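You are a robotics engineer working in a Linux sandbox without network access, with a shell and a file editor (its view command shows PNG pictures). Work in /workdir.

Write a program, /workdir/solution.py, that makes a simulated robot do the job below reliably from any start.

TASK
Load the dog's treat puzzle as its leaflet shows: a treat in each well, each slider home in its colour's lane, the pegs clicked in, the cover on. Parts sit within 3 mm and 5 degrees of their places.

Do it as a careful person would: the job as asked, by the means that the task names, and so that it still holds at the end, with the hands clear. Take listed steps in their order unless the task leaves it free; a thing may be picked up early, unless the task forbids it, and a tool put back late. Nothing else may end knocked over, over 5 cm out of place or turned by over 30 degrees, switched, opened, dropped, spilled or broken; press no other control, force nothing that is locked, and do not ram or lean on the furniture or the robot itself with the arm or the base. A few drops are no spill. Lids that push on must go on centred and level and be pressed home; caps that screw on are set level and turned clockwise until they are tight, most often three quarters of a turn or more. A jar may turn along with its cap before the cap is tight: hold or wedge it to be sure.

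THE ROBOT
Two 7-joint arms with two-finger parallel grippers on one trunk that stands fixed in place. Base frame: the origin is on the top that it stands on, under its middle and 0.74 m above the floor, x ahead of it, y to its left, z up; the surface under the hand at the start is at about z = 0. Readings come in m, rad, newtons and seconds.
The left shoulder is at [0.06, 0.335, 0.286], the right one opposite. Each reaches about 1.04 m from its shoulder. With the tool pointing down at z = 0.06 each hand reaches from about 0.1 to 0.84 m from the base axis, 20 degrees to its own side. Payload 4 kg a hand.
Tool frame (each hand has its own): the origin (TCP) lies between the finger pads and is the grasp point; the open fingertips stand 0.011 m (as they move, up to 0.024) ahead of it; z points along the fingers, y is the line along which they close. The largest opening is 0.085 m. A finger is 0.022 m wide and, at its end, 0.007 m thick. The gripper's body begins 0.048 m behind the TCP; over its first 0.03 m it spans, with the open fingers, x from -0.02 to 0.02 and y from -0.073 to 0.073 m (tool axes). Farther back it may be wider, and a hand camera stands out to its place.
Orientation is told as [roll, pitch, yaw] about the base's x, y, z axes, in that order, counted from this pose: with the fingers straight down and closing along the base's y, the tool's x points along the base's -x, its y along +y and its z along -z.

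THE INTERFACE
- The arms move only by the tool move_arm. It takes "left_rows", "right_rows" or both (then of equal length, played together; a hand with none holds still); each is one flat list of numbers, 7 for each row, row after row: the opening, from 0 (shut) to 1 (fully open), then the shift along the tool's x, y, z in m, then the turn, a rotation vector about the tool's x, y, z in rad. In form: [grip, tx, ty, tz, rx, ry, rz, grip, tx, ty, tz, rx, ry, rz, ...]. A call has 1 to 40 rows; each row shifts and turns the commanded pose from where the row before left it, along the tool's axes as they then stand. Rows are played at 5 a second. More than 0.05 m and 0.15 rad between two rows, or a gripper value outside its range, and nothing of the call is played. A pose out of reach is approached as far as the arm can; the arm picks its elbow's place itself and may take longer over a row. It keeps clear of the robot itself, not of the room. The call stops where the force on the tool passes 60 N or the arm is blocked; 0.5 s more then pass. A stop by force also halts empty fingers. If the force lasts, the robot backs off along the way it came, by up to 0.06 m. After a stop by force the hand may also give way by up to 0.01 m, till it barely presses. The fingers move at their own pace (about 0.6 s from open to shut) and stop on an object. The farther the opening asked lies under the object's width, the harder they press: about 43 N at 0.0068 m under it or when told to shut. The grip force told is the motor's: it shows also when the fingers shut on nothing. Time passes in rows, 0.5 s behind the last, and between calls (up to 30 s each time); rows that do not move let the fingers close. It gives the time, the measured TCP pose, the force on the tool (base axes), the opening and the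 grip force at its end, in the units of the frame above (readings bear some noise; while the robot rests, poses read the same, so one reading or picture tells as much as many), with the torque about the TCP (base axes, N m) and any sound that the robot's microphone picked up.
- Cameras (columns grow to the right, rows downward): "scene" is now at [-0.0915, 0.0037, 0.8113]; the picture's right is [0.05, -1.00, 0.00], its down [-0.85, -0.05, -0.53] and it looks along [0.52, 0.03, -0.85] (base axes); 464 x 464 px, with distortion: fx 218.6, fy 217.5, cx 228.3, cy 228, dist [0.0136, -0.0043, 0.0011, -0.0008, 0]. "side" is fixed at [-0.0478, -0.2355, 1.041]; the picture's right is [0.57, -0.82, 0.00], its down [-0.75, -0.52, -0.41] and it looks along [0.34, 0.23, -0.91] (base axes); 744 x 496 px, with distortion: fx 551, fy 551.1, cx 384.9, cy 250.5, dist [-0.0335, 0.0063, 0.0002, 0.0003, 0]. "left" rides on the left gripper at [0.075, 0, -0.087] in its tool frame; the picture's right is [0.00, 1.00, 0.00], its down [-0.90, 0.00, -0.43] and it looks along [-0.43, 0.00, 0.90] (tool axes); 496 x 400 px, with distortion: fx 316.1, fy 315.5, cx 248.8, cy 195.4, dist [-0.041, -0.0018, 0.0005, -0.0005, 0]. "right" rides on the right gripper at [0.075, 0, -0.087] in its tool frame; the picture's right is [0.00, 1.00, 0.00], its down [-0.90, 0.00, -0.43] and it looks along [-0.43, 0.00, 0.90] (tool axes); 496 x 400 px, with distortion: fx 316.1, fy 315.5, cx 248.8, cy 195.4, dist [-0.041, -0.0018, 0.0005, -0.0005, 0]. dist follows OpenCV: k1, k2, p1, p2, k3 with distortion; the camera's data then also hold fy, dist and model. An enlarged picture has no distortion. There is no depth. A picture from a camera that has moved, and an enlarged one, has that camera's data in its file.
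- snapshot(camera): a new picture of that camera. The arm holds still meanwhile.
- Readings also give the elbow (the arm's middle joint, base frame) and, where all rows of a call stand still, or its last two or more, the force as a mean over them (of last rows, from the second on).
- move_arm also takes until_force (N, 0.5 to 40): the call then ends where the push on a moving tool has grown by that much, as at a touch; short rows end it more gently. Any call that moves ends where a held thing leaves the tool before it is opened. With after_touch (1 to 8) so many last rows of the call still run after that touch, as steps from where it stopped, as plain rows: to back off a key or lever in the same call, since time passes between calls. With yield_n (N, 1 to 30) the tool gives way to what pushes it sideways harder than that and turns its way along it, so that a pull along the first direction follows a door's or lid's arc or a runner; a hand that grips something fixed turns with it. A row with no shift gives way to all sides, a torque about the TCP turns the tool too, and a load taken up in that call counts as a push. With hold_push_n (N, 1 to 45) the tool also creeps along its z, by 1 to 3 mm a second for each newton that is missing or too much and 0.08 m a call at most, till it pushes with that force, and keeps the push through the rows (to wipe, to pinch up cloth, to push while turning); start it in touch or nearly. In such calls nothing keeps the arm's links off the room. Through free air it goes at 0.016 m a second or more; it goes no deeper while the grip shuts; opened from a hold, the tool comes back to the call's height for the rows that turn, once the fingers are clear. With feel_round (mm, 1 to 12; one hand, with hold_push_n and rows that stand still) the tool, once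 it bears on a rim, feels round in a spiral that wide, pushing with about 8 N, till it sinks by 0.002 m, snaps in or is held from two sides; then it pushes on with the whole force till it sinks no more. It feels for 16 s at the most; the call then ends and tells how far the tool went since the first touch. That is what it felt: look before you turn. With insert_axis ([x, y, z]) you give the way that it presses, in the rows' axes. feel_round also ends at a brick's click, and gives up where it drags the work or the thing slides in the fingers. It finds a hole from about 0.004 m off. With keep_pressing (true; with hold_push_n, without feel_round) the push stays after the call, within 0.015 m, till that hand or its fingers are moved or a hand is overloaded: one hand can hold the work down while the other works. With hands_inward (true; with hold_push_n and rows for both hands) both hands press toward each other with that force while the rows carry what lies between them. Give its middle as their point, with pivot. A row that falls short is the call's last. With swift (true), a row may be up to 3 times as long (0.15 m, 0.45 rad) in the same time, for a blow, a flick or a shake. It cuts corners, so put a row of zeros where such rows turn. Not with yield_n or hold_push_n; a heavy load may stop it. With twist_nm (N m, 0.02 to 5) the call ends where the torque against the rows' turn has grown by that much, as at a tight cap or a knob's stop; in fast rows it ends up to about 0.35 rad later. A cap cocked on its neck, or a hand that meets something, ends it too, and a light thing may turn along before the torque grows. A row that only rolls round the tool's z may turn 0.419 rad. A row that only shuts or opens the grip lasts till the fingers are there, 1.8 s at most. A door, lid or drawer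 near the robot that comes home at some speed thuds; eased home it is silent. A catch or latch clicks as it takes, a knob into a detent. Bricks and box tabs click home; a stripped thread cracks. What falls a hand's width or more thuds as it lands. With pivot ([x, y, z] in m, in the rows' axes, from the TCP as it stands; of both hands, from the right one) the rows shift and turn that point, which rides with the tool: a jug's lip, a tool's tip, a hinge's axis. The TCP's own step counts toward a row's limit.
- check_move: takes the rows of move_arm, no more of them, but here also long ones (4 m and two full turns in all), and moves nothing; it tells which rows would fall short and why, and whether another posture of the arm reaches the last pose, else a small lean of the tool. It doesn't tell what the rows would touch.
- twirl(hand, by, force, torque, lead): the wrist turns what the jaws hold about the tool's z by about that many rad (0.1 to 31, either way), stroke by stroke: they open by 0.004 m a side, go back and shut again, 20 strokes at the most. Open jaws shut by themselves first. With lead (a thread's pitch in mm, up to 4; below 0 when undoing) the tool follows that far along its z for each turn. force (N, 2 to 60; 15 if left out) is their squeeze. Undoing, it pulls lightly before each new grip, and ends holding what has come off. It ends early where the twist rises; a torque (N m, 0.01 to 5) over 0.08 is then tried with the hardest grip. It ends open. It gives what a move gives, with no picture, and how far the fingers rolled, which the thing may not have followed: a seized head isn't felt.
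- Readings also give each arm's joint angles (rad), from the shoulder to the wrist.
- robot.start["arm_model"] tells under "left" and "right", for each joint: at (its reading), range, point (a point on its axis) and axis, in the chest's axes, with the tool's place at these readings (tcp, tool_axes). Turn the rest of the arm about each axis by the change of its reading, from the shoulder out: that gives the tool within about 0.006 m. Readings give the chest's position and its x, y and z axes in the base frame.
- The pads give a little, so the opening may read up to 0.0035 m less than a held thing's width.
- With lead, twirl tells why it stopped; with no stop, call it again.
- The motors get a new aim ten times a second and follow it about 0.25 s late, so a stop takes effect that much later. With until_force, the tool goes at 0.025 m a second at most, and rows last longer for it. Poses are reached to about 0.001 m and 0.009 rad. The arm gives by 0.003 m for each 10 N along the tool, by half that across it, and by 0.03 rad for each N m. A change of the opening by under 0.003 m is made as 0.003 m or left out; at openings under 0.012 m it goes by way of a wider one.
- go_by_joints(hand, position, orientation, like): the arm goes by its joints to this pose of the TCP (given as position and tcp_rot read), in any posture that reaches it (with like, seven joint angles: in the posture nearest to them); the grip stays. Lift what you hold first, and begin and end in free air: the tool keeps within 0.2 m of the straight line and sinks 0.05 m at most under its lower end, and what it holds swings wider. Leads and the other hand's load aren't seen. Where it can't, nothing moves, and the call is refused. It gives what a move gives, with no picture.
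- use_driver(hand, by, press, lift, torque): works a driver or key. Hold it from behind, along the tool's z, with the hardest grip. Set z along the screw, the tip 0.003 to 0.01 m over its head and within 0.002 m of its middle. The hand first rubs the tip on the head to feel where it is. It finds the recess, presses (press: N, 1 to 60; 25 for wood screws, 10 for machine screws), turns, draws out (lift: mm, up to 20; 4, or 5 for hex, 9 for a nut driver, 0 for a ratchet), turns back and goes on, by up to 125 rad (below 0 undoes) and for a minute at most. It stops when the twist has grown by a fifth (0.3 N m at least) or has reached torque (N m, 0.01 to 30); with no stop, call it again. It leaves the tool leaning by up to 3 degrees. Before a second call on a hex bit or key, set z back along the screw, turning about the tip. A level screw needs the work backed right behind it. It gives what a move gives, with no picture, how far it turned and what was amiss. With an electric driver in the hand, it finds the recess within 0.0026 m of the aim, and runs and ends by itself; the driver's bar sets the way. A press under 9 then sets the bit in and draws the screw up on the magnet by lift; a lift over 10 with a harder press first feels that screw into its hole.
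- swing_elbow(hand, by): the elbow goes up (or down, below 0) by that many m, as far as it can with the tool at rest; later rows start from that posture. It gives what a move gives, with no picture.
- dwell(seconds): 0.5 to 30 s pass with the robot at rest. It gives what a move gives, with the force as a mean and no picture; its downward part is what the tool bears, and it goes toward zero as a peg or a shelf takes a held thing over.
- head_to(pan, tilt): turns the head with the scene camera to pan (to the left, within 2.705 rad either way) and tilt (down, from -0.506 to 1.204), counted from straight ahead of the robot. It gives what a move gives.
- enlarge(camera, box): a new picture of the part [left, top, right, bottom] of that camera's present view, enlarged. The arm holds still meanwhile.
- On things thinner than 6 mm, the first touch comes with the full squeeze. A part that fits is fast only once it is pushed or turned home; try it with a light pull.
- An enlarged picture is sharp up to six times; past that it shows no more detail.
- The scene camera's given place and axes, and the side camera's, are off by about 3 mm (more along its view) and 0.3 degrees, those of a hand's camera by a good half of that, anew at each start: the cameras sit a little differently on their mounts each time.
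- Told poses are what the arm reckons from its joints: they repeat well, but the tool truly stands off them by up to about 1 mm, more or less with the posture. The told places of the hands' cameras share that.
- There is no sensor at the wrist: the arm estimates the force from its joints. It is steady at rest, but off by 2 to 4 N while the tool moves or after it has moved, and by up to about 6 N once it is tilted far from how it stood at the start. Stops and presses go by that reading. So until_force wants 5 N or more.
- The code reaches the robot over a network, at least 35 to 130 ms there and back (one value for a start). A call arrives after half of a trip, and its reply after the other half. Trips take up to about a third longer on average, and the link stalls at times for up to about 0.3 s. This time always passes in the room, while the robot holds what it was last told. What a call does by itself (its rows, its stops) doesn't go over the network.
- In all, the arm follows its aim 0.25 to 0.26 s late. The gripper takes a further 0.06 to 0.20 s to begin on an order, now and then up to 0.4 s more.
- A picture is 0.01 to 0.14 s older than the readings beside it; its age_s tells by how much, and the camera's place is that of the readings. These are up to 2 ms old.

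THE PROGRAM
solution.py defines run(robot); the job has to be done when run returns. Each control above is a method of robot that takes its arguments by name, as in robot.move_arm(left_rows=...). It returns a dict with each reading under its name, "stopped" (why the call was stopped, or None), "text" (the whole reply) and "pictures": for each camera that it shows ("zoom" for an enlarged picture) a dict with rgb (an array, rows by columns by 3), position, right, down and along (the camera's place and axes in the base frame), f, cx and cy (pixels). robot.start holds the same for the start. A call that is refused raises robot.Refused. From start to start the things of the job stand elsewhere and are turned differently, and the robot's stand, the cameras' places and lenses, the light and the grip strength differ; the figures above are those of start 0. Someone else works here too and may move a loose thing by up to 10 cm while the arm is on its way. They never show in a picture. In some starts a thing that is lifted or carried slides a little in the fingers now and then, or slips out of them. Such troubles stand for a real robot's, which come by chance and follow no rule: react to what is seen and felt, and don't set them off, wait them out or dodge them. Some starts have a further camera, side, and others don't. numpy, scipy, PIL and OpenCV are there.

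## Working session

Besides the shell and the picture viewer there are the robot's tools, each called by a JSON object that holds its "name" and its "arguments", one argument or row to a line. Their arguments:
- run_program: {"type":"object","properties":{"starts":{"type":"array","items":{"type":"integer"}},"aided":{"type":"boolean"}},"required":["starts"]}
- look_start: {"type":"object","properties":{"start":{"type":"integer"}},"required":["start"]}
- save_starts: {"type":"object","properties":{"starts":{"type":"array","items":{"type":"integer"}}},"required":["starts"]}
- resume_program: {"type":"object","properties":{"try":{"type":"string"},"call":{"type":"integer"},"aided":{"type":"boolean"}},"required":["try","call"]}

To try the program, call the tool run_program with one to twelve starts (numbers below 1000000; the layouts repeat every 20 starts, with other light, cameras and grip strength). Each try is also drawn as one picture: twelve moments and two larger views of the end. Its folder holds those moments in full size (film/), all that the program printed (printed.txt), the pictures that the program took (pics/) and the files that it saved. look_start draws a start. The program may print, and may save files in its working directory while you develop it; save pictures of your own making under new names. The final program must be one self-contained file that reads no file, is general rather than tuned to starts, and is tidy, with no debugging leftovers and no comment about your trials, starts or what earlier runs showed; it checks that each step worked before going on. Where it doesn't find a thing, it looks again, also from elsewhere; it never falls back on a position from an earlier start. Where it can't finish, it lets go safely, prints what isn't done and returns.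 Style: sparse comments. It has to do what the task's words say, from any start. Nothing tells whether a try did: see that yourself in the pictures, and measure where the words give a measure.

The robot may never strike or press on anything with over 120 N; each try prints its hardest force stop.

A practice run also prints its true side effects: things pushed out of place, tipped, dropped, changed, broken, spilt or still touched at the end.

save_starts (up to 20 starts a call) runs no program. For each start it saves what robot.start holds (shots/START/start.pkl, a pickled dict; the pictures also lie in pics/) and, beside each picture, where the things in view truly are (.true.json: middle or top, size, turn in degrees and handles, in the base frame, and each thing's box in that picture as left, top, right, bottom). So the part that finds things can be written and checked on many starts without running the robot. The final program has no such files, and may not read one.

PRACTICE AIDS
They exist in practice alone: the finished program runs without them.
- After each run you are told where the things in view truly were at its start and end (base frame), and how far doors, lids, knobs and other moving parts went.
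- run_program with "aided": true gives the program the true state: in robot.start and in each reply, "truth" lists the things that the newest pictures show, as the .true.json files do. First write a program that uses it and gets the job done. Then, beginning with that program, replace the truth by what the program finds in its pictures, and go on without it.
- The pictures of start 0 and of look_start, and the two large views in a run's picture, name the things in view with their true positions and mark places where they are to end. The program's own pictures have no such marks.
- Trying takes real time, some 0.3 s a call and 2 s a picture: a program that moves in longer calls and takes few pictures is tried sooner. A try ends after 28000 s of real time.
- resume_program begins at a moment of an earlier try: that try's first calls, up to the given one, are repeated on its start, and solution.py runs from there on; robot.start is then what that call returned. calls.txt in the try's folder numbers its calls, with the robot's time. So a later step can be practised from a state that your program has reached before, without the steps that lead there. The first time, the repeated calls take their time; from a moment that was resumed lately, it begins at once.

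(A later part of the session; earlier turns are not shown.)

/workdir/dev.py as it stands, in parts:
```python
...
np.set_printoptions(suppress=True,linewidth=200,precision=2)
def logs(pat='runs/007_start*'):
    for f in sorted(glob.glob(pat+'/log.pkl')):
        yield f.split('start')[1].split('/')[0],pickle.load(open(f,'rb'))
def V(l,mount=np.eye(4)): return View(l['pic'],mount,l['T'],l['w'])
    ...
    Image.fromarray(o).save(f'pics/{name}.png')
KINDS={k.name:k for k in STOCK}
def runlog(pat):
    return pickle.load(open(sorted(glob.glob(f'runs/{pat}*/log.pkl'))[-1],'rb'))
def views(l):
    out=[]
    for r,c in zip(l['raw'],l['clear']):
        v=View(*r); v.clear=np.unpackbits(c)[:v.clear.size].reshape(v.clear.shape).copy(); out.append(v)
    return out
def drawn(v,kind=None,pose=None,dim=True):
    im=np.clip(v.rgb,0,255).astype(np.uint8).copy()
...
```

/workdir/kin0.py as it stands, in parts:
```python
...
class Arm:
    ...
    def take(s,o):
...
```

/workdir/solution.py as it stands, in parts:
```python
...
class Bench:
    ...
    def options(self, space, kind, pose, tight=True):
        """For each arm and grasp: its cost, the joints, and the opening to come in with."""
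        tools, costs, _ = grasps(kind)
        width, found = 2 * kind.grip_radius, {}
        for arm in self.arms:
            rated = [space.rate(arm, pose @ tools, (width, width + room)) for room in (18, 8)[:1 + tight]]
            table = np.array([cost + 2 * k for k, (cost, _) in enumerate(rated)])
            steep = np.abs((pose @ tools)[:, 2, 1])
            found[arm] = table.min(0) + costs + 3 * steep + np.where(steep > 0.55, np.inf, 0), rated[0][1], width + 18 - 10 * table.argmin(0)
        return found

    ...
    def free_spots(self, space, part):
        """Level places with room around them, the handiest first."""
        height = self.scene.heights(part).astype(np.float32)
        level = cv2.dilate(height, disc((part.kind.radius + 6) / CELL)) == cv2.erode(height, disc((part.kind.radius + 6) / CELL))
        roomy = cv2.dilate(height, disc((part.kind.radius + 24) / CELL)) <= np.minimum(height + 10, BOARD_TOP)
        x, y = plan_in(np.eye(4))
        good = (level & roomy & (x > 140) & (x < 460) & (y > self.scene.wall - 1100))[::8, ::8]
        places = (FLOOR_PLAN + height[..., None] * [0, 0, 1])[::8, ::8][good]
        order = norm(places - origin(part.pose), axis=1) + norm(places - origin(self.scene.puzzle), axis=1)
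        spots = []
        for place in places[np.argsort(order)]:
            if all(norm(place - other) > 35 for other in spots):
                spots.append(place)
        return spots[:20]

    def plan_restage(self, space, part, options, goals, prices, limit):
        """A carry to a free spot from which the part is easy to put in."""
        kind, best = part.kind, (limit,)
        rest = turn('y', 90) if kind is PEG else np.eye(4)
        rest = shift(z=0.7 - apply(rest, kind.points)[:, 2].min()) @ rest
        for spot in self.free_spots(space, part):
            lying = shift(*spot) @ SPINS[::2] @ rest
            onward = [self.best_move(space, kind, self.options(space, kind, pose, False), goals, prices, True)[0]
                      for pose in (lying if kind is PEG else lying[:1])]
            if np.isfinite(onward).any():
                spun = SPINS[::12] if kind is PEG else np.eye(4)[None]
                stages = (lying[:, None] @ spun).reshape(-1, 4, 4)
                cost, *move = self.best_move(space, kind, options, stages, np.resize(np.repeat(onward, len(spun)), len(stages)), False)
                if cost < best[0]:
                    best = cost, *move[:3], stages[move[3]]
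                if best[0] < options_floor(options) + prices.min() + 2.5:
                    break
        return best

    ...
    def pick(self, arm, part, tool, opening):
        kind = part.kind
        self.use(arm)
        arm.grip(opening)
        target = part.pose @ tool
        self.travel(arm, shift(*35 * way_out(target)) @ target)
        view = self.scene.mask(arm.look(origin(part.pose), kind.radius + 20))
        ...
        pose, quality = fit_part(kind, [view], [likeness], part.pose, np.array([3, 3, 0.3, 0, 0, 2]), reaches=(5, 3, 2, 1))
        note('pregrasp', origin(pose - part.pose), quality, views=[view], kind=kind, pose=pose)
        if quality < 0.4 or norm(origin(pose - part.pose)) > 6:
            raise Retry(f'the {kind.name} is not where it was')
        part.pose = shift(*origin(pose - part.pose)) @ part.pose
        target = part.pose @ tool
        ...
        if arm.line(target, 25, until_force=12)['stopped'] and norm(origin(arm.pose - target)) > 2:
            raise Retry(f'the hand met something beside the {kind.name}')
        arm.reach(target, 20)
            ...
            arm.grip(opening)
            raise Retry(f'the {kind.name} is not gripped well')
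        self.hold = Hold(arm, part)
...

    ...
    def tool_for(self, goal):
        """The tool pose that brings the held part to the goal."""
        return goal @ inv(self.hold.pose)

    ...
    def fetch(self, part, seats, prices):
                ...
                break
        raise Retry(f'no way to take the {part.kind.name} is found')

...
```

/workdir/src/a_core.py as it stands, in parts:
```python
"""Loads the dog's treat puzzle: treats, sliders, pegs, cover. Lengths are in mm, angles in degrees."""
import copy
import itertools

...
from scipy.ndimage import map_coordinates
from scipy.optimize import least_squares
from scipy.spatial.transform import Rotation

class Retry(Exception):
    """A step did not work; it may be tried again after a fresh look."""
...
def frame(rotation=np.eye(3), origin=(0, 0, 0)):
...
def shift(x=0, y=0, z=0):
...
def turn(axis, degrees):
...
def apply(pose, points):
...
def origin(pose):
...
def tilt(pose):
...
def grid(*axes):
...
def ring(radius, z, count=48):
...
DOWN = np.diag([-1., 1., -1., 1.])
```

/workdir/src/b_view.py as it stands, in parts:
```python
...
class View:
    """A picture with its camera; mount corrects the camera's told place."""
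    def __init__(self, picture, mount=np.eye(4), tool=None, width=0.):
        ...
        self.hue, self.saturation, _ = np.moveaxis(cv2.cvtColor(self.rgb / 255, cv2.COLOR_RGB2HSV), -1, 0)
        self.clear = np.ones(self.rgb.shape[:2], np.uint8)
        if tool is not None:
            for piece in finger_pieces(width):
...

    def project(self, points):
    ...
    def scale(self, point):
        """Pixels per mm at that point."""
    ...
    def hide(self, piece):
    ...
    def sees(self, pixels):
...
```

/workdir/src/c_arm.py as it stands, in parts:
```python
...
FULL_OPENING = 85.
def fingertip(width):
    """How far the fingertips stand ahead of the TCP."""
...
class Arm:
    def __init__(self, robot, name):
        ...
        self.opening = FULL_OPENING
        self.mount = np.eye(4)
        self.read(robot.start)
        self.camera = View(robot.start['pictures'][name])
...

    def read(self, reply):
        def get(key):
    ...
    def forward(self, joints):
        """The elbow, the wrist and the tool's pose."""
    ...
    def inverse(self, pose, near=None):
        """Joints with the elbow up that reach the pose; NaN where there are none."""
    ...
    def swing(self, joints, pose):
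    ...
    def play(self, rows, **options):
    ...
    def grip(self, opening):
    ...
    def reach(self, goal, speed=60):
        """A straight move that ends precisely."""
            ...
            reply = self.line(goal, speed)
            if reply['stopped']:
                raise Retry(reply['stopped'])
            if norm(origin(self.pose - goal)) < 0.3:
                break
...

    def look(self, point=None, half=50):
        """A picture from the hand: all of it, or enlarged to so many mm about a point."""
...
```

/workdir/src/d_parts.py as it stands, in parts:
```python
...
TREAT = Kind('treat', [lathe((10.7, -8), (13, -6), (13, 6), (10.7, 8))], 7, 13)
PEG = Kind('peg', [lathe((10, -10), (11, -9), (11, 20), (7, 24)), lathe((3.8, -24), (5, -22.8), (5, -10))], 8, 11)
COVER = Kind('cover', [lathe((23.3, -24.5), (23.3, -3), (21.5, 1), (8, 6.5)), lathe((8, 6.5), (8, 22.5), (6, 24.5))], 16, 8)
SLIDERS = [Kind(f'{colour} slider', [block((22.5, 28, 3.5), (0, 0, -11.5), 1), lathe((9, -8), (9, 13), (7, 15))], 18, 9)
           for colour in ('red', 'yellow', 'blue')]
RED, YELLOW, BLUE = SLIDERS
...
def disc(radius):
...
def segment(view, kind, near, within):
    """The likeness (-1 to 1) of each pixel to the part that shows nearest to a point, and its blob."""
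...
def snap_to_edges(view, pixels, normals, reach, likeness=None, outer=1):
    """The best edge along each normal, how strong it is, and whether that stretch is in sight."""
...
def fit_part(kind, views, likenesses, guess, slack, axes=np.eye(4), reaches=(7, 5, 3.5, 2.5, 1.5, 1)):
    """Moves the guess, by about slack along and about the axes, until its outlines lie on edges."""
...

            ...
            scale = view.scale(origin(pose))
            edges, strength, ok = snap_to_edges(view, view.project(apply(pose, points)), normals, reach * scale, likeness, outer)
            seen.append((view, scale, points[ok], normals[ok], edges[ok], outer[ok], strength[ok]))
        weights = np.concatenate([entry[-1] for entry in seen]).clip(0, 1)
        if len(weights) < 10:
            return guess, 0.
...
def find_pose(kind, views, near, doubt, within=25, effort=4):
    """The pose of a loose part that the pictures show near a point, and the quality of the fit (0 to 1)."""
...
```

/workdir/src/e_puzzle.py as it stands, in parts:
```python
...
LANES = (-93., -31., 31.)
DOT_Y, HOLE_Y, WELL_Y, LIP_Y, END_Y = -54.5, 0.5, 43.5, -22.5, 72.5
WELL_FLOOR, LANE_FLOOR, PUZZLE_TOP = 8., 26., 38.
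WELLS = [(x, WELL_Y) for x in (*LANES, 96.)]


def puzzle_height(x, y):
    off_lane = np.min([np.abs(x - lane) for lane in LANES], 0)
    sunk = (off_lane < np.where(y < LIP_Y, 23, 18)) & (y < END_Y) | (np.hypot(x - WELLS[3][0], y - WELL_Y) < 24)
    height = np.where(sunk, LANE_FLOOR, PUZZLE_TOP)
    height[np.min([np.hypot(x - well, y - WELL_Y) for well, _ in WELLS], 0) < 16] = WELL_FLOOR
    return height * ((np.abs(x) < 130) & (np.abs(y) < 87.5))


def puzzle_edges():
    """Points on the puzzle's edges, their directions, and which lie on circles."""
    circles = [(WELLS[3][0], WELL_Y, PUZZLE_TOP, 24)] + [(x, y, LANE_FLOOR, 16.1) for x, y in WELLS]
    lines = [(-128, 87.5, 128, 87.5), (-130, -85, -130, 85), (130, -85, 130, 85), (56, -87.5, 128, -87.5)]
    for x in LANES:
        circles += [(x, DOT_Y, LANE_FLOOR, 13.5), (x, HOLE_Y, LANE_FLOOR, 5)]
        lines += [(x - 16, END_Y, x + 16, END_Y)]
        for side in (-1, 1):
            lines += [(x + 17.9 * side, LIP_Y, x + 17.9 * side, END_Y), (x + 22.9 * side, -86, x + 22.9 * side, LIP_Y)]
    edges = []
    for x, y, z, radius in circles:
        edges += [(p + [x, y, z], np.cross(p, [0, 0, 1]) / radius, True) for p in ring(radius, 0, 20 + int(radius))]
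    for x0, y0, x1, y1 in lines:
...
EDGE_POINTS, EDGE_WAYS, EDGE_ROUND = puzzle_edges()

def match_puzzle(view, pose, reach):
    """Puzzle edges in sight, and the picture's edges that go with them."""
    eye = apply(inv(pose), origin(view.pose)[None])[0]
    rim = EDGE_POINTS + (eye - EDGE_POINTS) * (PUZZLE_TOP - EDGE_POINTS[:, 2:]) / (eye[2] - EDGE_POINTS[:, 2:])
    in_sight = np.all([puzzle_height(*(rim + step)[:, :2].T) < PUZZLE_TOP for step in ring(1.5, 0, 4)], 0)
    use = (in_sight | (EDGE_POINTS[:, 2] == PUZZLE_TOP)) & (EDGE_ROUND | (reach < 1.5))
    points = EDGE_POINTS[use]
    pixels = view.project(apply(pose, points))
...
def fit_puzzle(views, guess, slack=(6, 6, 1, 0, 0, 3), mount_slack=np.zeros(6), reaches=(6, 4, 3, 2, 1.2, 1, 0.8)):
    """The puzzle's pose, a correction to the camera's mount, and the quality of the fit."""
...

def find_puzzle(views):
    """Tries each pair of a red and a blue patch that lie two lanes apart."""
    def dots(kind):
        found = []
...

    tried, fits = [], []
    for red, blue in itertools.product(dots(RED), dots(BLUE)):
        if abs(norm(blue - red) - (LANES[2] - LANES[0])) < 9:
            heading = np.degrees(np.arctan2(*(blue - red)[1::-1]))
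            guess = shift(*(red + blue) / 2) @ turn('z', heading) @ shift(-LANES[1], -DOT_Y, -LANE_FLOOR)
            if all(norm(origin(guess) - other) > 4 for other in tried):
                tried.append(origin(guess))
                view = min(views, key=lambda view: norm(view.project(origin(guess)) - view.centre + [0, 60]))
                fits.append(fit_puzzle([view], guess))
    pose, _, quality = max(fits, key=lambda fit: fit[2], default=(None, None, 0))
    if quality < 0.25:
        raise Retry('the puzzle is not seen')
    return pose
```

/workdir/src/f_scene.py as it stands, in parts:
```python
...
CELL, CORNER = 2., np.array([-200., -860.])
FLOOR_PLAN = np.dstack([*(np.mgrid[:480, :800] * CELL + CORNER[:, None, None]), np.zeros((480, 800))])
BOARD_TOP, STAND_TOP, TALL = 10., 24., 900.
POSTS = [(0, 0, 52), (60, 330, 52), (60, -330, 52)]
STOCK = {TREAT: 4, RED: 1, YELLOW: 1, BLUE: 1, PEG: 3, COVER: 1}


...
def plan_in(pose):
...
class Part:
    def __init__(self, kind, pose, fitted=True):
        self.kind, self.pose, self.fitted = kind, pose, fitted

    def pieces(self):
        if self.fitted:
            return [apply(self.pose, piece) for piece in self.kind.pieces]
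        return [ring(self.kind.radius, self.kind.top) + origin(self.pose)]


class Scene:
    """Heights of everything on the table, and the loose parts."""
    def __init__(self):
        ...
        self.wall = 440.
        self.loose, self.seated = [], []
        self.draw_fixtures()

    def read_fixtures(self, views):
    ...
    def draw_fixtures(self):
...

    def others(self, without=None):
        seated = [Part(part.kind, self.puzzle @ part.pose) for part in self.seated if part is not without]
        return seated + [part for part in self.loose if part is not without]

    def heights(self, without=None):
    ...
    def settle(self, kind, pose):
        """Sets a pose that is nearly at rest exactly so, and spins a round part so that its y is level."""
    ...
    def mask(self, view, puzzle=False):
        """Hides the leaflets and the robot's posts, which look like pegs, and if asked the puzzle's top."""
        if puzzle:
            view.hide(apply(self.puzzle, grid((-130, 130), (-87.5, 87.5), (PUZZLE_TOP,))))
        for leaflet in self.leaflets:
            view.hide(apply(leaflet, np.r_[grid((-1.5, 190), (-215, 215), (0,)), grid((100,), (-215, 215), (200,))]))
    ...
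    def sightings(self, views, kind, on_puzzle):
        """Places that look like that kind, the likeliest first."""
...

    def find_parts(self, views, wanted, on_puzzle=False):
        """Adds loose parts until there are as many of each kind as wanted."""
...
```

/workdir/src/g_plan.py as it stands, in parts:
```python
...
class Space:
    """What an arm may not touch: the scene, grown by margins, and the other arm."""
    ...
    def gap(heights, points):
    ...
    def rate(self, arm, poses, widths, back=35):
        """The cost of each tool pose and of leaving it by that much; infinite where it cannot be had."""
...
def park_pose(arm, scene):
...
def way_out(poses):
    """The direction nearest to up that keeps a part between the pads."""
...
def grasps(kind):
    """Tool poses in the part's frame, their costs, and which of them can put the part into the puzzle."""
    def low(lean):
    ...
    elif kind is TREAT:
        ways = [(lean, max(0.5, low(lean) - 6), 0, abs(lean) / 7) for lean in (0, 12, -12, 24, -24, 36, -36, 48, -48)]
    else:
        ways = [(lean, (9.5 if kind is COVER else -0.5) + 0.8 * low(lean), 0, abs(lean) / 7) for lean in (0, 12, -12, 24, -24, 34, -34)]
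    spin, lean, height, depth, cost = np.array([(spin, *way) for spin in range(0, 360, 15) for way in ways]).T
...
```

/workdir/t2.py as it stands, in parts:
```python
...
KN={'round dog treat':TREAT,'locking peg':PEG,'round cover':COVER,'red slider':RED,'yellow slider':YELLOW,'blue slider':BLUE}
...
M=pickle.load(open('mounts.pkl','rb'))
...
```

View /workdir/pics/m1.png

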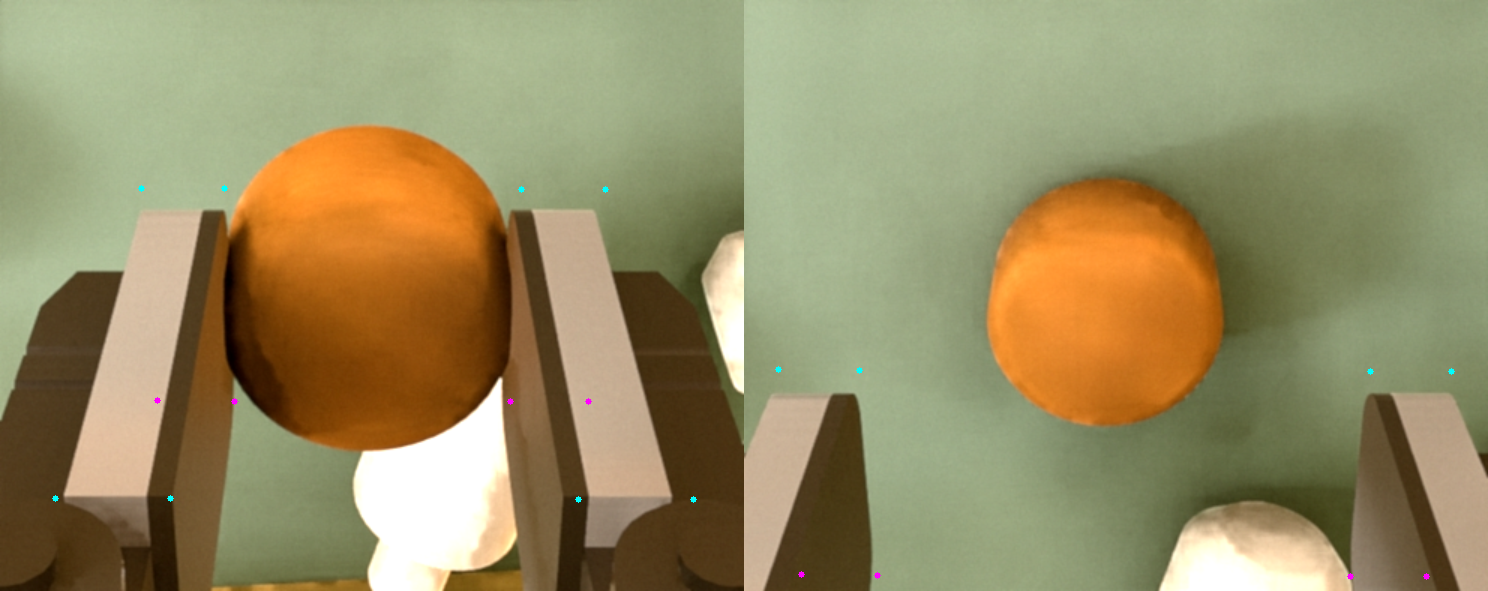

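```bash
cd /workdir && cp -r src src_ctx3 && python3 - <<'EOF'
def sub(p,*pairs):
    s=open(p).read()
    for a,b in pairs:
        assert s.count(a)==1,(p,a,s.count(a))
        s=s.replace(a,b)
    open(p,'w').write(s)
sub('src/a_core.py',("from scipy.optimize import least_squares\n",""))
sub('src/b_view.py',("        self.clear = np.ones(self.rgb.shape[:2], np.uint8)\n","        self.clear, self.puzzle = np.ones(self.rgb.shape[:2], np.uint8), None\n"))
sub('src/d_parts.py',
("""            edges, strength, ok = snap_to_edges(view, view.project(apply(pose, points)), normals, reach * scale, likeness, outer)
""","""            edges, strength, ok = snap_to_edges(view, view.project(apply(pose, points)), normals, reach * scale, likeness, outer)
            if view.puzzle is not None:
                ok &= in_sight(view, view.puzzle, apply(inv(view.puzzle) @ pose, points))
"""))
sub('src/e_puzzle.py',
("""def match_puzzle(view, pose, reach):
    \"\"\"Puzzle edges in sight, and the picture's edges that go with them.\"\"\"
    eye = apply(inv(pose), origin(view.pose)[None])[0]
    rim = EDGE_POINTS + (eye - EDGE_POINTS) * (PUZZLE_TOP - EDGE_POINTS[:, 2:]) / (eye[2] - EDGE_POINTS[:, 2:])
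    in_sight = np.all([puzzle_height(*(rim + step)[:, :2].T) < PUZZLE_TOP for step in ring(1.5, 0, 4)], 0)
    use = (in_sight | (EDGE_POINTS[:, 2] == PUZZLE_TOP)) & (EDGE_ROUND | (reach < 1.5))
""","""def in_sight(view, puzzle, points):
    \"\"\"Which points the puzzle's own rims do not hide.\"\"\"
    eye, shown = apply(inv(puzzle), origin(view.pose)[None])[0], np.ones(len(points), bool)
    for level, margin in ((LANE_FLOOR, 0.5), (PUZZLE_TOP, 1.5)):
        rim = points + (eye - points) * (level - points[:, 2:]) / (eye[2] - points[:, 2:])
        free = np.all([puzzle_height(*(rim + step)[:, :2].T) < level for step in ring(margin, 0, 4)], 0)
        shown &= free | (points[:, 2] > level - 1)
    return shown


def match_puzzle(view, pose, reach):
    \"\"\"Puzzle edges in sight, and the picture's edges that go with them.\"\"\"
    use = in_sight(view, pose, EDGE_POINTS) & (EDGE_ROUND | (reach < 1.5))
"""),
("WELL_FLOOR, LANE_FLOOR, PUZZLE_TOP = 8., 26., 38.","WELL_FLOOR, LANE_FLOOR, PUZZLE_TOP = 7., 26., 38."),
("""WELLS = [(x, WELL_Y) for x in (*LANES, 96.)]
""","""WELLS = [(x, WELL_Y) for x in (*LANES, 96.)]
UP, ALONG = np.array([0, 0, 1.]), np.array([0, 1., 0])


class Place:
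    \"\"\"Where a part belongs. Its last stretch there runs along way, and is so long.\"\"\"

    def __init__(self, name, kind, home, way=-UP, stretch=0):
        self.name, self.kind, self.home, self.way, self.stretch = name, kind, np.array(home), way, stretch

    def short_by(self, point):
        return (self.home - point) @ self.way

    def nearest(self, point):
        return self.home - self.way * np.clip(self.short_by(point), 0, self.stretch)


STEPS = [[Place(f'a treat in well {k + 1}', TREAT, (x, y, 15)) for k, (x, y) in enumerate(WELLS)],
         [Place(f'the {kind.name} home', kind, (x, 44, 41), ALONG, 105) for kind, x in zip(SLIDERS, LANES)],
         [Place(f'the peg behind the {kind.name}', PEG, (x, HOLE_Y, 36), -UP, 11) for kind, x in zip(SLIDERS, LANES)],
         [Place('the cover on', COVER, (*WELLS[3], 50.5), -UP, 8)]]
PLACES = [place for step in STEPS for place in step]
"""),
("""def find_puzzle(views):
    \"\"\"Tries each pair of a red and a blue patch that lie two lanes apart.\"\"\"
""","""def find_puzzle(views, last=None):
    \"\"\"Tries where it last was, and each pair of coloured patches that lie as its dots do.\"\"\"
"""),
("""    tried, fits = [], []
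    for red, blue in itertools.product(dots(RED), dots(BLUE)):
        if abs(norm(blue - red) - (LANES[2] - LANES[0])) < 9:
            heading = np.degrees(np.arctan2(*(blue - red)[1::-1]))
            guess = shift(*(red + blue) / 2) @ turn('z', heading) @ shift(-LANES[1], -DOT_Y, -LANE_FLOOR)
            if all(norm(origin(guess) - other) > 4 for other in tried):
                tried.append(origin(guess))
                view = min(views, key=lambda view: norm(view.project(origin(guess)) - view.centre + [0, 60]))
                fits.append(fit_puzzle([view], guess))
""","""    guesses, fits = [] if last is None else [last], []
    for (x0, firsts), (x1, seconds) in itertools.combinations(zip(LANES, map(dots, SLIDERS)), 2):
        for first, second in itertools.product(firsts, seconds):
            heading = np.degrees(np.arctan2(*(second - first)[1::-1]))
            guess = shift(*(first + second) / 2) @ turn('z', heading) @ shift(-(x0 + x1) / 2, -DOT_Y, -LANE_FLOOR)
            if abs(norm(second - first) / (x1 - x0) - 1) < 0.07 and all(norm(origin(guess - other)) > 3 for other in guesses):
                guesses.append(guess)
    for guess in guesses:
        view = min(views, key=lambda view: norm(view.project(origin(guess)) - view.centre + [0, 60]))
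        fits.append(fit_puzzle([view], guess))
"""),
("""        raise Retry('the puzzle is not seen')
    return pose""","""        raise Retry('the puzzle is not seen')
    return shift(z=-pose[2, 3]) @ pose"""))
s=open('src/f_scene.py').read()
i=s.index("    def find_parts(")
s=s[:i]+'''    def missing(self, kind):
        return sum(place.kind is kind for place in PLACES) - sum(part.kind is kind for part in self.others())

    def vacant(self, point):
        return all(norm((point - origin(part.pose))[:2]) > 0.6 * part.kind.radius + 4 for part in self.others())

    def candidates(self, views, kind, on_puzzle):
        """Rough poses of what may be the missing parts of that kind, the likeliest first."""
        missing, tried, found = self.missing(kind), [], []
        for point in self.sightings(views, kind, on_puzzle):
            if sum(quality > 0.75 for _, quality in found) >= missing or len(tried) > missing + 10:
                break
            if self.vacant(point) and all(norm(point - other) > 1.3 * kind.radius for other in tried):
                tried.append(point)
                showing = [view for view in views if view.sees(view.project(ring(kind.spot, 0, 8) + point)).mean() > 0.6]
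                try:
                    found.append(find_pose(kind, sorted(showing, key=lambda view: -view.scale(point))[:3], point, self.doubt, effort=0))
                except Retry:
                    found.append((shift(*point), 0))
        return [pose for pose, _ in sorted(found, key=lambda fit: -fit[1])][:missing + 3]
'''
open('src/f_scene.py','w').write(s)
sub('src/f_scene.py',
("STOCK = {TREAT: 4, RED: 1, YELLOW: 1, BLUE: 1, PEG: 3, COVER: 1}\n",""),
('''    def __init__(self, kind, pose, fitted=True):
        self.kind, self.pose, self.fitted = kind, pose, fitted

    def pieces(self):
        if self.fitted:
            return [apply(self.pose, piece) for piece in self.kind.pieces]
        return [ring(self.kind.radius, self.kind.top) + origin(self.pose)]
''','''    """A part on the table; place is set while it is on the last stretch to that place."""

    def __init__(self, kind, pose):
        self.kind, self.pose, self.place = kind, pose, None

    def pieces(self):
        return [apply(self.pose, piece) for piece in self.kind.pieces]
'''),
("        self.loose, self.seated = [], []\n","        self.loose, self.filled = [], []\n"),
("""        seated = [Part(part.kind, self.puzzle @ part.pose) for part in self.seated if part is not without]
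""","""        seated = [Part(place.kind, self.puzzle @ shift(*place.home)) for place in self.filled]
"""),
("""    def others(self, without=None):""","""    def in_puzzle(self, point):
        return apply(inv(self.puzzle), point[None])[0]

    def others(self, without=None):"""),
("""            view.hide(apply(self.puzzle, grid((-130, 130), (-87.5, 87.5), (PUZZLE_TOP,))))
""","""            view.hide(apply(self.puzzle, grid((-130, 130), (-87.5, 87.5), (PUZZLE_TOP,))))
"""))
sub('src/g_plan.py',
("max(0.5, low(lean) - 6)","max(-2.5, low(lean) - 6)"),
("for lean in (0, 12, -12, 24, -24, 34, -34)]","for lean in (0, 12, -12, 24, -24, 34, -34, 46, -46)]"))
EOF
cat > src/h_work.py <<'EOF'


# ---------------------------------------------------------------- moving and looking

NOTHING = np.zeros((0, 3))


class Hold:
    """A part in a hand; pose is the part's in the tool's frame."""

    def __init__(self, arm, part, pose):
        self.arm, self.part, self.kind, self.pose, self.width = arm, part, part.kind, pose, arm.width

    def place(self):
        return self.arm.pose @ self.pose


class Bench:
    def __init__(self, robot):
        self.robot, self.scene = robot, Scene()
        self.arms = self.left, self.right = Arm(robot, 'left'), Arm(robot, 'right')
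        self.hold = None

    def space(self, without=None):
        return Space(self.scene, self.arms, without)

    def holds(self, arm):
        return self.hold is not None and self.hold.arm is arm

    def check_hold(self):
        hold = self.hold
        if hold and hold.arm.width < hold.width - 3:
            self.hold = None
            raise Retry(f'the {hold.kind.name} slipped out')

    def travel(self, arm, pose, joints=None):
        goal = arm.inverse(pose, joints)
        if np.isnan(goal).any():
            raise Retry(f'the {arm.name} arm does not reach there')
        load = apply(self.hold.pose, self.hold.kind.points[::4]) if self.holds(arm) else NOTHING
        route = self.space().route(arm, goal, load)
        for stop in route:
            stopped = arm.swing(stop, pose if stop is route[-1] else arm.forward(stop)[2])['stopped']
            self.check_hold()
            if stopped:
                raise Retry(stopped)

    def park(self, arm):
        pose = park_pose(arm, self.scene)
        if norm(origin(pose - arm.pose)) > 10:
            self.travel(arm, pose)

    def use(self, arm, opening):
        self.park(self.right if arm is self.left else self.left)
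        if arm.opening != opening and not self.holds(arm):
            arm.grip(opening)

    def wake(self):
        for arm in self.arms:
            arm.line(shift(-20, 0, max(0, 350 - arm.pose[2, 3])) @ arm.pose)
        for arm in sorted(self.arms, key=lambda arm: -abs(arm.pose[1, 3])):
            joints = arm.inverse(shift(340, 280 * arm.side, 350) @ turn('z', 180) @ DOWN)
            joints[6] = np.clip(arm.joints[6], -140, 140)
            arm.swing(joints, arm.forward(joints)[2])

    def survey(self, x=330):
        """Takes pictures of the whole table, and finds the puzzle and the fixtures in them."""
        taken = []
        for arm, stops in ((self.right, (-405, -155)), (self.left, (345, 95, -125))):
            self.use(arm, FULL_OPENING)
            for y in stops:
                self.travel(arm, shift(x, y, 330) @ turn('z', 90 * arm.side) @ DOWN)
                taken.append((arm, arm.look()))
        views = [view for _, view in taken]
        self.scene.puzzle = find_puzzle(views, self.scene.puzzle)
        self.scene.read_fixtures(views)
        for arm in self.arms:
            if not arm.calibrated:
                self.calibrate(arm)
        for arm, view in taken:
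            view.pose = view.told @ arm.mount
        self.scene.read_fixtures(views)
        note('survey', origin(self.scene.puzzle), views=views, pose=self.scene.puzzle)
        return [self.scene.mask(view) for view in views]

    def calibrate(self, arm):
        """Finds how the hand's camera really sits, from the puzzle seen all round."""
        self.use(arm, FULL_OPENING)
        x, y, _ = origin(self.scene.puzzle)
        views = []
        for roll, height in list(zip((-135, -45, 45, 135), (200, 140, 200, 140)))[::1 if arm.joints[6] < 0 else -1]:
            for z in (height, 260):
                joints = arm.inverse(shift(min(x, 350), y, z) @ turn('z', 180) @ DOWN)
                if np.isfinite(joints).all():
                    joints[6] = roll
                    self.travel(arm, arm.forward(joints)[2], joints)
                    views.append(arm.look())
                    break
        pose, mount, quality = fit_puzzle(views, find_puzzle(views), (6, 6, 0.1, 0, 0, 3), np.array([2, 2, 3, .2, .2, .2]))
        note('calibrate', arm.name, origin(pose), origin(mount), quality)
        if quality < 0.5:
            raise Retry('the puzzle is not seen well')
        arm.mount, arm.calibrated, self.scene.puzzle = mount, True, pose

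    def refit_puzzle(self, arm):
        """Measures the puzzle's pose from where the hand is."""
        view = arm.look()
        for part in self.scene.others():
            for piece in part.pieces() if part.kind is not TREAT else []:
                view.hide(piece)
        if self.hold:
            for piece in self.hold.kind.pieces:
                view.hide(apply(self.hold.place(), 1.05 * piece))
        pose, _, quality = fit_puzzle([view], self.scene.puzzle, (4, 4, 0.3, 0, 0, 2), reaches=(4, 3, 2, 1.2, 0.8))
        note('puzzle', origin(inv(self.scene.puzzle) @ pose), quality, views=[view], pose=pose)
        if quality < 0.4:
            raise Retry('the puzzle is not where it was')
        self.scene.puzzle = shift(z=-pose[2, 3]) @ pose

    def vantages(self, arm, point, without, count):
        """Tool poses that show the point from different sides."""
        space = self.space(without)
        x, y, z, yaw = grid(range(-180, 181, 30), range(-180, 181, 30), (150, 210), range(0, 360, 45)).T
        poses = shift(point[0] + x, point[1] + y, z) @ turn('z', yaw) @ DOWN
        pixels = arm.camera.project(apply(inv(poses), point[None])[:, 0])
        sight = origin(poses @ arm.camera.pose) - point
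        slant = np.degrees(np.arctan2(norm(sight[:, :2], axis=1), sight[:, 2]))
        keep = (np.abs(pixels - [248, 150]) < [160, 75]).all(1) & (slant > 10) & (slant < 38)
        poses, sight, slant = poses[keep], sight[keep], slant[keep]
        costs, joints = space.rate(arm, poses, (FULL_OPENING,), 0)
        line = point + sight[:, None] / sight[:, None, 2:] * np.arange(4, 120, 4)[:, None]
        costs += np.abs(slant - 30) / 8 + 3 * (space.gap(space.wide, line) < 0) + poses[:, 2, 3] / 100
        ways, chosen, last = sight / norm(sight, axis=1, keepdims=True), [], arm.joints
        for _ in range(count):
            total = costs + np.nan_to_num(np.abs(joints - last).max(1)) / 60
            for other in chosen:
                total += 12 * np.clip(0.8 - norm(ways - ways[other], axis=1), 0, None)
            if np.isfinite(total).any():
                chosen.append(total.argmin())
                last = joints[chosen[-1]]
        return poses[chosen]

    def close_views(self, part, on_puzzle):
        """Enlarged pictures of a part; on the puzzle, each is first aligned with the puzzle."""
        point, views = origin(part.pose), []
        arm = self.left if point[1] > self.scene.wall - 600 else self.right
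        self.use(arm, FULL_OPENING)
        for pose in self.vantages(arm, point, part, 2 if part.place else 3):
            self.travel(arm, pose)
            views.append(self.scene.mask(arm.look(point, part.kind.radius + 30), not on_puzzle))
            if on_puzzle:
                self.refit_puzzle(arm)
                views[-1].puzzle = self.scene.puzzle
        for view in views if on_puzzle else []:
            view.pose, view.puzzle = self.scene.puzzle @ inv(view.puzzle) @ view.pose, self.scene.puzzle
        return views

    def inspect(self, part):
        """Measures a part's pose from close by, and whether it is on the last stretch to a place."""
        scene, kind = self.scene, part.kind
        near = scene.in_puzzle(origin(part.pose))
        views = self.close_views(part, np.all(np.abs(near[:2]) < [130, 87.5]))
        part.place = None
        for place in PLACES:
            if place.kind is kind and place not in scene.filled and norm((place.nearest(near) - near)[:2]) < 12:
                pose, quality = fit_in_place(place, views, scene.puzzle, near)
                note('inplace', place.name, scene.in_puzzle(origin(pose)) - place.home, tilt(pose), quality, views=views, kind=kind, pose=pose)
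                if quality > 0.55:
                    part.pose, part.place = pose, place
                    return
        pose, quality = find_pose(kind, views, origin(part.pose), scene.doubt)
        note('inspect', kind.name, origin(pose), tilt(pose), quality, views=views, kind=kind, pose=pose)
        if quality < 0.62:
            raise Retry(f'the {kind.name} is not seen well')
        part.pose = scene.settle(kind, pose)

    def take_stock(self):
        """Finds every part that is not yet in its place."""
        scene, kinds = self.scene, (RED, BLUE, COVER, YELLOW, PEG, TREAT)
        scene.loose = []
        for x in (330, 260, 385):
            views = self.survey(x)
            for on_puzzle, kind in itertools.product((False, True), kinds):
                for pose in scene.candidates(views, kind, on_puzzle) if scene.missing(kind) else []:
                    if scene.missing(kind) and scene.vacant(origin(pose)):
                        part = Part(kind, pose)
                        with contextlib.suppress(Retry):
                            self.inspect(part)
                            scene.loose += [part] * scene.vacant(origin(part.pose))
            if not any(map(scene.missing, kinds)):
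                return
EOF
cat >> src/e_puzzle.py <<'EOF'


def fit_in_place(place, views, puzzle, near):
    """The pose of a part that sits on the last stretch to its place, and the quality of the fit."""
    kind, guess = place.kind, puzzle @ shift(*place.nearest(near))
    try:
        likenesses = [segment(view, kind, origin(guess), 12)[0] for view in views]
    except Retry:
        return guess, 0.
    slack = np.r_[1.5 + 5 * np.abs(place.way) * (kind is not TREAT), 3, 3, 2]
    pose, quality = fit_part(kind, views, likenesses, guess, slack, puzzle)
    point = origin(inv(puzzle) @ pose)
    return pose, quality * (norm(point - place.nearest(point)) < 4.5 and tilt(pose) < 12)
EOF
cat > src/i_job.py <<'EOF'


# ---------------------------------------------------------------- choosing grasps

SPINS = turn('z', np.arange(0, 360, 15))


def grasp_options(space, kind, pose, rooms=(18, 8)):
    """For each arm and grasp: its cost, the joints, and the opening to come in with."""
    tools, costs, _ = grasps(kind)
    width, found = 2 * kind.grip_radius, {}
    for arm in space.parks:
        rated = [space.rate(arm, pose @ tools, (width, width + room)) for room in rooms]
        table = np.array([cost + 2 * k for k, (cost, _) in enumerate(rated)])
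        steep = np.abs((pose @ tools)[:, 2, 1])
        found[arm] = table.min(0) + costs + np.where(steep > 0.55, np.inf, 3 * steep), rated[0][1], width + np.take(rooms, table.argmin(0))
    return found


def least_cost(options):
    return min(costs.min() for costs, _, _ in options.values())


def best_carry(space, kind, options, goals, prices, final):
    """The cheapest carry: its cost, the arm, the grasp, the opening and the goal's index."""
    tools, _, fit = grasps(kind)
    width, best = 2 * kind.grip_radius, (np.inf,)
    for arm, (costs, joints, openings) in options.items():
        costs = np.where(fit | (not final), costs, np.inf)
        for k in np.argsort(costs)[:30]:
            if costs[k] >= best[0]:
                break
            there, q = space.rate(arm, goals @ tools[k], (width, width + RELEASE))
            total = costs[k] + there + prices + np.nan_to_num(np.abs(q - joints[k]).max(1)) / 150
            if total.min() < best[0]:
                best = total.min(), arm, tools[k], openings[k], total.argmin()
    return best


def free_spots(scene, part):
    """Level places with room around them, the handiest first."""
    height, radius = scene.heights(part).astype(np.float32), part.kind.radius
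    level = cv2.dilate(height, disc((radius + 6) / CELL)) == cv2.erode(height, disc((radius + 6) / CELL))
    roomy = cv2.dilate(height, disc((radius + 24) / CELL)) <= np.minimum(height + 10, BOARD_TOP)
    x, y = plan_in(np.eye(4))
    good = (level & roomy & (x > 140) & (x < 460) & (y > scene.wall - 1100))[::8, ::8]
    points = (FLOOR_PLAN + height[..., None] * UP)[::8, ::8][good]
    spots = []
    for point in points[np.argsort(norm(points - origin(part.pose), axis=1) + norm(points - origin(scene.puzzle), axis=1))]:
        if all(norm(point - other) > 35 for other in spots):
            spots.append(point)
    return spots[:20]


def resting(kind):
    rest = turn('y', 90 * (kind is PEG))
    return shift(z=0.7 - apply(rest, kind.points)[:, 2].min()) @ rest


def plan_stage(scene, space, part, options, goals, prices, limit):
    """A carry to a free spot from which the part is easy to put in."""
    kind, best = part.kind, (limit,)
    for spot in free_spots(scene, part):
        lying = shift(*spot) @ SPINS[::2] @ resting(kind)
        onward = [best_carry(space, kind, grasp_options(space, kind, pose, (18,)), goals, prices, True)[0]
                  for pose in (lying if kind is PEG else lying[:1])]
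        if np.isfinite(onward).any():
            rolls = SPINS[::12] if kind is PEG else SPINS[:1]
            stages = (lying[:, None] @ rolls).reshape(-1, 4, 4)
            cost, *carry = best_carry(space, kind, options, stages, np.resize(np.repeat(onward, len(rolls)), len(stages)), False)
            if cost < best[0]:
                best = cost, *carry[:3], stages[carry[3]]
            if best[0] < least_cost(options) + prices.min() + 2.5:
                break
    return best


def entries(place):
    """The poses, in the puzzle's frame, at which a part may be let go of, and their prices."""
    if place.kind is TREAT:
        lifts, prices = (15, 20, 26.5, 29.5), (0, 0.3, 3, 4)
    elif place.kind is PEG:
        lifts, prices = (6, 8), (0, 1)
    else:
        lifts, prices = (0,), (0,)
    x, y, z = place.home
    spins = SPINS[::12] if place.kind in SLIDERS else SPINS
    poses = shift(x, DOT_Y if place.kind in SLIDERS else y, z + np.array(lifts))[:, None] @ spins
    return poses.reshape(-1, 4, 4), np.repeat(prices, len(spins))


# ---------------------------------------------------------------- the job

RELEASE = 7.


class Job(Bench):
    def pick(self, arm, part, tool, opening):
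        kind = part.kind
        self.use(arm, opening)
        target = part.pose @ tool
        self.travel(arm, shift(*35 * way_out(target)) @ target)
        view = self.scene.mask(arm.look(origin(part.pose), kind.radius + 20))
        likeness, _ = segment(view, kind, origin(part.pose), 10)
        pose, quality = fit_part(kind, [view], [likeness], part.pose, np.array([3, 3, 0.3, 0, 0, 4]), reaches=(5, 3, 2, 1))
        note('pregrasp', arm.name, tilt(target @ DOWN), origin(pose - part.pose), quality, views=[view], kind=kind, pose=pose)
        if quality < 0.45 or norm(origin(pose - part.pose)) > 6:
            raise Retry(f'the {kind.name} is not where it was')
        target = pose @ tool
        arm.line(shift(*18 * way_out(target)) @ target)
        if arm.line(target, 25, until_force=12)['stopped'] and norm(origin(arm.pose - target)) > 2:
            raise Retry(f'the hand met something beside the {kind.name}')
        arm.reach(target, 20)
        arm.grip(2 * kind.grip_radius - 7)
        note('gripped', arm.width, arm.force, origin(arm.pose - target))
        if abs(arm.width + 1 - 2 * kind.grip_radius) > 3:
            arm.grip(opening)
            raise Retry(f'the {kind.name} is not gripped well')
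        self.hold = Hold(arm, part, inv(tool))
        self.scene.loose.remove(part)
        arm.line(shift(z=12) @ arm.pose, 30)
        arm.line(shift(z=25) @ arm.pose)
        self.measure_hold()

    def measure_hold(self):
        """Finds how the part sits between the fingers, allowing for a slide if that fits clearly better."""
        self.check_hold()
        hold, kind = self.hold, self.hold.kind
        view = hold.arm.look(origin(hold.place()), kind.radius + 12)
        likeness, _ = segment(view, kind, origin(hold.place()), 10)
        spin = 5 * (kind in SLIDERS)
        firm, slid = (fit_part(kind, [view], [likeness], hold.place(), np.array(slack), hold.arm.pose, (7, 5, 3, 2, 1, 0.7))
                      for slack in ((2, 0.5, 0.1, 0.1, 0.1, spin), (4, 0.5, 4, 1, 10, spin)))
        pose, quality = slid if slid[1] > firm[1] + 0.1 else firm
        for p, q in (firm, slid):
            change = inv(hold.arm.pose) @ p @ inv(hold.pose)
            note('hold', origin(inv(hold.arm.pose) @ p - hold.pose), np.degrees(Rotation.from_matrix(change[:3, :3]).as_rotvec()), q, views=[view] * (p is pose), kind=kind, pose=p)
        if quality < 0.4:
            raise Retry(f'the {kind.name} is not seen well in the hand')
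        hold.pose = inv(hold.arm.pose) @ pose

    def tool_for(self, goal):
        """The tool pose that brings the held part to the goal."""
        return goal @ inv(self.hold.pose)

    def choose(self, goals, prices):
        """The index of the best goal for the held part."""
        arm, width = self.hold.arm, 2 * self.hold.kind.grip_radius
        costs, joints = self.space().rate(arm, self.tool_for(goals), (width, width + RELEASE))
        costs += prices + np.nan_to_num(np.abs(joints - arm.joints).max(1)) / 150
        if np.isinf(costs).all():
            raise Retry(f'the {self.hold.kind.name} cannot be set down there as it is held')
        return costs.argmin()

    def release(self):
        hold, self.hold = self.hold, None
        hold.part.pose = hold.place()
        self.scene.loose.append(hold.part)
        hold.arm.grip(2 * hold.kind.grip_radius + RELEASE)
        hold.arm.line(shift(*35 * way_out(hold.arm.pose)) @ hold.arm.pose, 50)

    def put_down(self, goal):
        arm = self.hold.arm
        self.travel(arm, shift(z=30) @ self.tool_for(goal))
        arm.line(shift(z=12) @ self.tool_for(goal))
        arm.line(self.tool_for(goal), 15, until_force=8)
        self.check_hold()
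        self.release()

    def put_aside(self):
        """Sets the held part down on a free spot, as nearly at rest as the hand allows."""
        hold, spots = self.hold, np.array(free_spots(self.scene, self.hold.part))
        held = frame(hold.place()[:3, :3])
        held = shift(z=0.7 - apply(held, hold.kind.points)[:, 2].min()) @ held
        ways = np.r_[resting(hold.kind) @ (SPINS[::6] if hold.kind is PEG else SPINS[:1]), held[None]]
        goals = frame(origin=spots)[:, None, None] @ SPINS[::2, None] @ ways
        prices = np.arange(len(spots))[:, None, None] / 5 + np.zeros(goals.shape[:3])
        prices[..., -1] += 8
        goals = goals.reshape(-1, 4, 4)
        self.put_down(goals[self.choose(goals, prices.ravel())])

    def fetch(self, part, place):
        """Picks the part up so that it can go to the place, by way of a free spot if need be."""
        poses, prices = entries(place)
        for attempt in range(3):
            space, goals = self.space(part), self.scene.puzzle @ poses
            ends = [part.pose] + [part.pose @ turn('y', 180)] * (part.kind is TREAT and tilt(part.pose) > 60)
            part.pose, options = min(((pose, grasp_options(space, part.kind, pose)) for pose in ends), key=lambda end: least_cost(end[1]))
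            direct, staged = best_carry(space, part.kind, options, goals, prices, True), ()
            if direct[0] > prices.min() + 6 and (attempt == 0 or np.isinf(direct[0])):
                staged = plan_stage(self.scene, space, part, options, goals, prices, direct[0] + least_cost(options) - 2)
            note('plan', place.name, least_cost(options), direct[0], staged[:1])
            if len(staged) > 1:
                self.pick(staged[1], part, *staged[2:4])
                self.put_down(staged[4])
                self.inspect(part)
            elif np.isfinite(direct[0]):
                return self.pick(direct[1], part, *direct[2:4])
            else:
                break
        raise Retry(f'no way to take the {part.kind.name} is found')

    def put_in(self, place):
        """Lowers the held part into the puzzle and lets go of it."""
        arm, part, (poses, prices) = self.hold.arm, self.hold.part, entries(place)
        entry = poses[self.choose(self.scene.puzzle @ poses, prices)]
        clear = max(PUZZLE_TOP + 3 - apply(entry, part.kind.points)[:, 2].min(), 3)
        self.travel(arm, shift(z=clear + 22) @ self.tool_for(self.scene.puzzle @ entry))
        for lift in (clear + 22, clear):
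            if lift == clear:
                arm.reach(shift(z=lift) @ self.tool_for(self.scene.puzzle @ entry))
            self.measure_hold()
            self.refit_puzzle(arm)
        target = self.tool_for(self.scene.puzzle @ entry)
        arm.reach(shift(z=clear) @ target, 20)
        reply = arm.line(target, 15, until_force=7)
        note('down', reply['stopped'], origin(arm.pose - target), arm.force, heard(reply))
        if arm.pose[2, 3] > target[2, 3] + 3.5:
            arm.line(shift(z=1) @ arm.pose, 10)
            reply = arm.play(np.zeros((2, 6)), hold_push_n=9, feel_round=4, insert_axis=(-arm.pose[2, :3]).tolist())
            note('felt', reply['stopped'], origin(arm.pose - target), arm.force, reply['text'])
        self.check_hold()
        if arm.pose[2, 3] > target[2, 3] + 3.5:
            raise Retry(f'the {part.kind.name} does not go in')
        self.release()
        part.place = place
        if part.kind is TREAT:
            part.pose = self.scene.puzzle @ shift(*place.home)

    def reach_to_poke(self, part, start, end, spins):
        """Brings shut fingertips to start, in a posture that also serves for end (both in the puzzle's frame)."""
        def tools(point):
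            return self.scene.puzzle @ shift(*point) @ spins @ DOWN @ shift(z=-fingertip(0))

        space, best = self.space(part), (np.inf,)
        for arm in self.arms:
            (costs, joints), (onward, _) = (space.rate(arm, tools(point), (0,)) for point in (start, end))
            costs += onward + np.nan_to_num(np.abs(joints - arm.joints).max(1)) / 60 + 3 * (arm.pose[2, 3] > 250)
            if costs.min() < best[0]:
                best = costs.min(), arm, costs.argmin()
        if len(best) == 1:
            raise Retry(f'no hand reaches the {part.kind.name}')
        _, arm, k = best
        self.use(arm, 0)
        self.travel(arm, shift(z=35) @ tools(start)[k])
        self.refit_puzzle(arm)
        if arm.line(tools(start)[k], 25, until_force=10)['stopped'] and part.kind in SLIDERS:
            raise Retry(f'the hand met something at the {part.kind.name}')
        return arm, tools(end)[k]

    def slide_home(self, part):
        behind, at = [0, -20, 0.5], self.scene.in_puzzle(origin(part.pose))
        arm, end = self.reach_to_poke(part, part.place.nearest(at) + behind - 5 * ALONG, part.place.home + behind + 2 * ALONG,
                                      turn('z', np.array([90, -90])))
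        reply = arm.line(end, 25, until_force=25)
        note('slid', reply['stopped'], origin(inv(end) @ arm.pose), arm.force @ self.scene.puzzle[:3, :3], heard(reply))
        arm.line(shift(*-5 * self.scene.puzzle[:3, 1]) @ arm.pose, 25)
        arm.line(shift(z=35) @ arm.pose)

    def press_home(self, part):
        top = self.scene.in_puzzle(origin(part.pose))[2] + part.kind.top
        x, y, z = part.place.home
        arm, end = self.reach_to_poke(part, (x, y, top + 4), (x, y, z + part.kind.top), SPINS[::2])
        reply = arm.line(shift(z=-2) @ end, 10, until_force=12)
        note('touch', reply['stopped'], origin(arm.pose - end), arm.force, heard(reply))
        reply = arm.play(np.zeros((10, 6)), hold_push_n=45)
        note('pressed', reply['stopped'], origin(arm.pose - end), arm.force, heard(reply))
        arm.line(shift(z=40) @ arm.pose)

    def fill(self, place):
        scene = self.scene
        parts = [part for part in scene.loose if part.kind is place.kind and part.place in (place, None)]
        if not parts:
            raise Retry(f'no {place.kind.name} is found')
        part = next((part for part in parts if part.place), None)
        if part is None:
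            space = self.space
            part = min(parts, key=lambda part: least_cost(grasp_options(space(part), part.kind, part.pose, (18,))))
            self.fetch(part, place)
            self.put_in(place)
        for _ in range(3):
            if place.kind is not TREAT:
                (self.slide_home if place.kind in SLIDERS else self.press_home)(part)
                part.pose = scene.puzzle @ shift(*place.home)
            self.inspect(part)
            if part.place is not place:
                break
            if place.kind is TREAT or place.short_by(scene.in_puzzle(origin(part.pose))) < 2 and tilt(part.pose) < 5:
                scene.loose.remove(part)
                return scene.filled.append(place)
        raise Retry(f'the {place.kind.name} does not sit right')

    def back_off(self):
        for arm in self.arms:
            if arm.pose[2, 3] < 110:
                arm.line(shift(z=45) @ arm.pose, 40)
        with contextlib.suppress(Retry):
            self.check_hold()

    def complete(self):
        """Fills the places in the leaflet's order; after a setback it takes stock anew."""
        self.wake()
        for _ in range(12):
            try:
                if self.hold:
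                    self.survey()
                    self.put_aside()
                self.take_stock()
                for place in PLACES:
                    if place not in self.scene.filled:
                        self.fill(place)
                return
            except (Retry, self.robot.Refused) as setback:
                print(f'Setback: {setback}')
                note('SETBACK', setback)
                self.back_off()

    def leave(self):
        if self.hold:
            with contextlib.suppress(Retry, self.robot.Refused):
                self.put_aside()
        for arm in sorted(self.arms, key=lambda arm: -arm.pose[2, 3]):
            with contextlib.suppress(Retry, self.robot.Refused):
                self.park(arm)


def run(robot):
    job = Job(robot)
    job.complete()
    job.leave()
    undone = [place.name for place in PLACES if place not in job.scene.filled]
    print('Not done: ' + ', '.join(undone) if undone else 'The puzzle is loaded.')
EOF
python3 - <<'EOF'
def sub(p,*pairs):
    s=open(p).read()
    for a,b in pairs:
        assert s.count(a)==1,(p,a,s.count(a))
        s=s.replace(a,b)
    open(p,'w').write(s)
sub('src/a_core.py',("import copy\n","import contextlib\nimport copy\n"))
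sub('src/c_arm.py',("        self.mount = np.eye(4)\n","        self.mount, self.calibrated = np.eye(4), False\n"),
("""            if reply['stopped']:
                raise Retry(reply['stopped'])
""","""            note('reach', origin(self.pose - goal), self.force)
            if reply['stopped']:
                raise Retry(reply['stopped'])
"""))
EOF
cat > sub.py <<'EOF'
def sub(p,*pairs):
    p=p if '/' in p or p.endswith('.py') else __import__('glob').glob(f'/workdir/src/{p}_*.py')[0]
    s=open(p).read()
    for a,b in pairs:
        assert s.count(a)==1,(p,a,s.count(a))
        s=s.replace(a,b)
    open(p,'w').write(s)
EOF
cat > dev_hooks.py <<'EOF'


import pickle, time, traceback, re
LOG=[]; BENCH=[]; CALLS=[0,0.]; TRUTH=[None]
np.set_printoptions(suppress=True,linewidth=200,precision=2)
_View_init=View.__init__
def _init(self,picture,mount=np.eye(4),tool=None,width=0.):
    _View_init(self,picture,mount,tool,width); p=dict(picture); p['rgb']=np.asarray(p['rgb'],np.uint8); self.raw=(p,mount,tool,width)
View.__init__=_init
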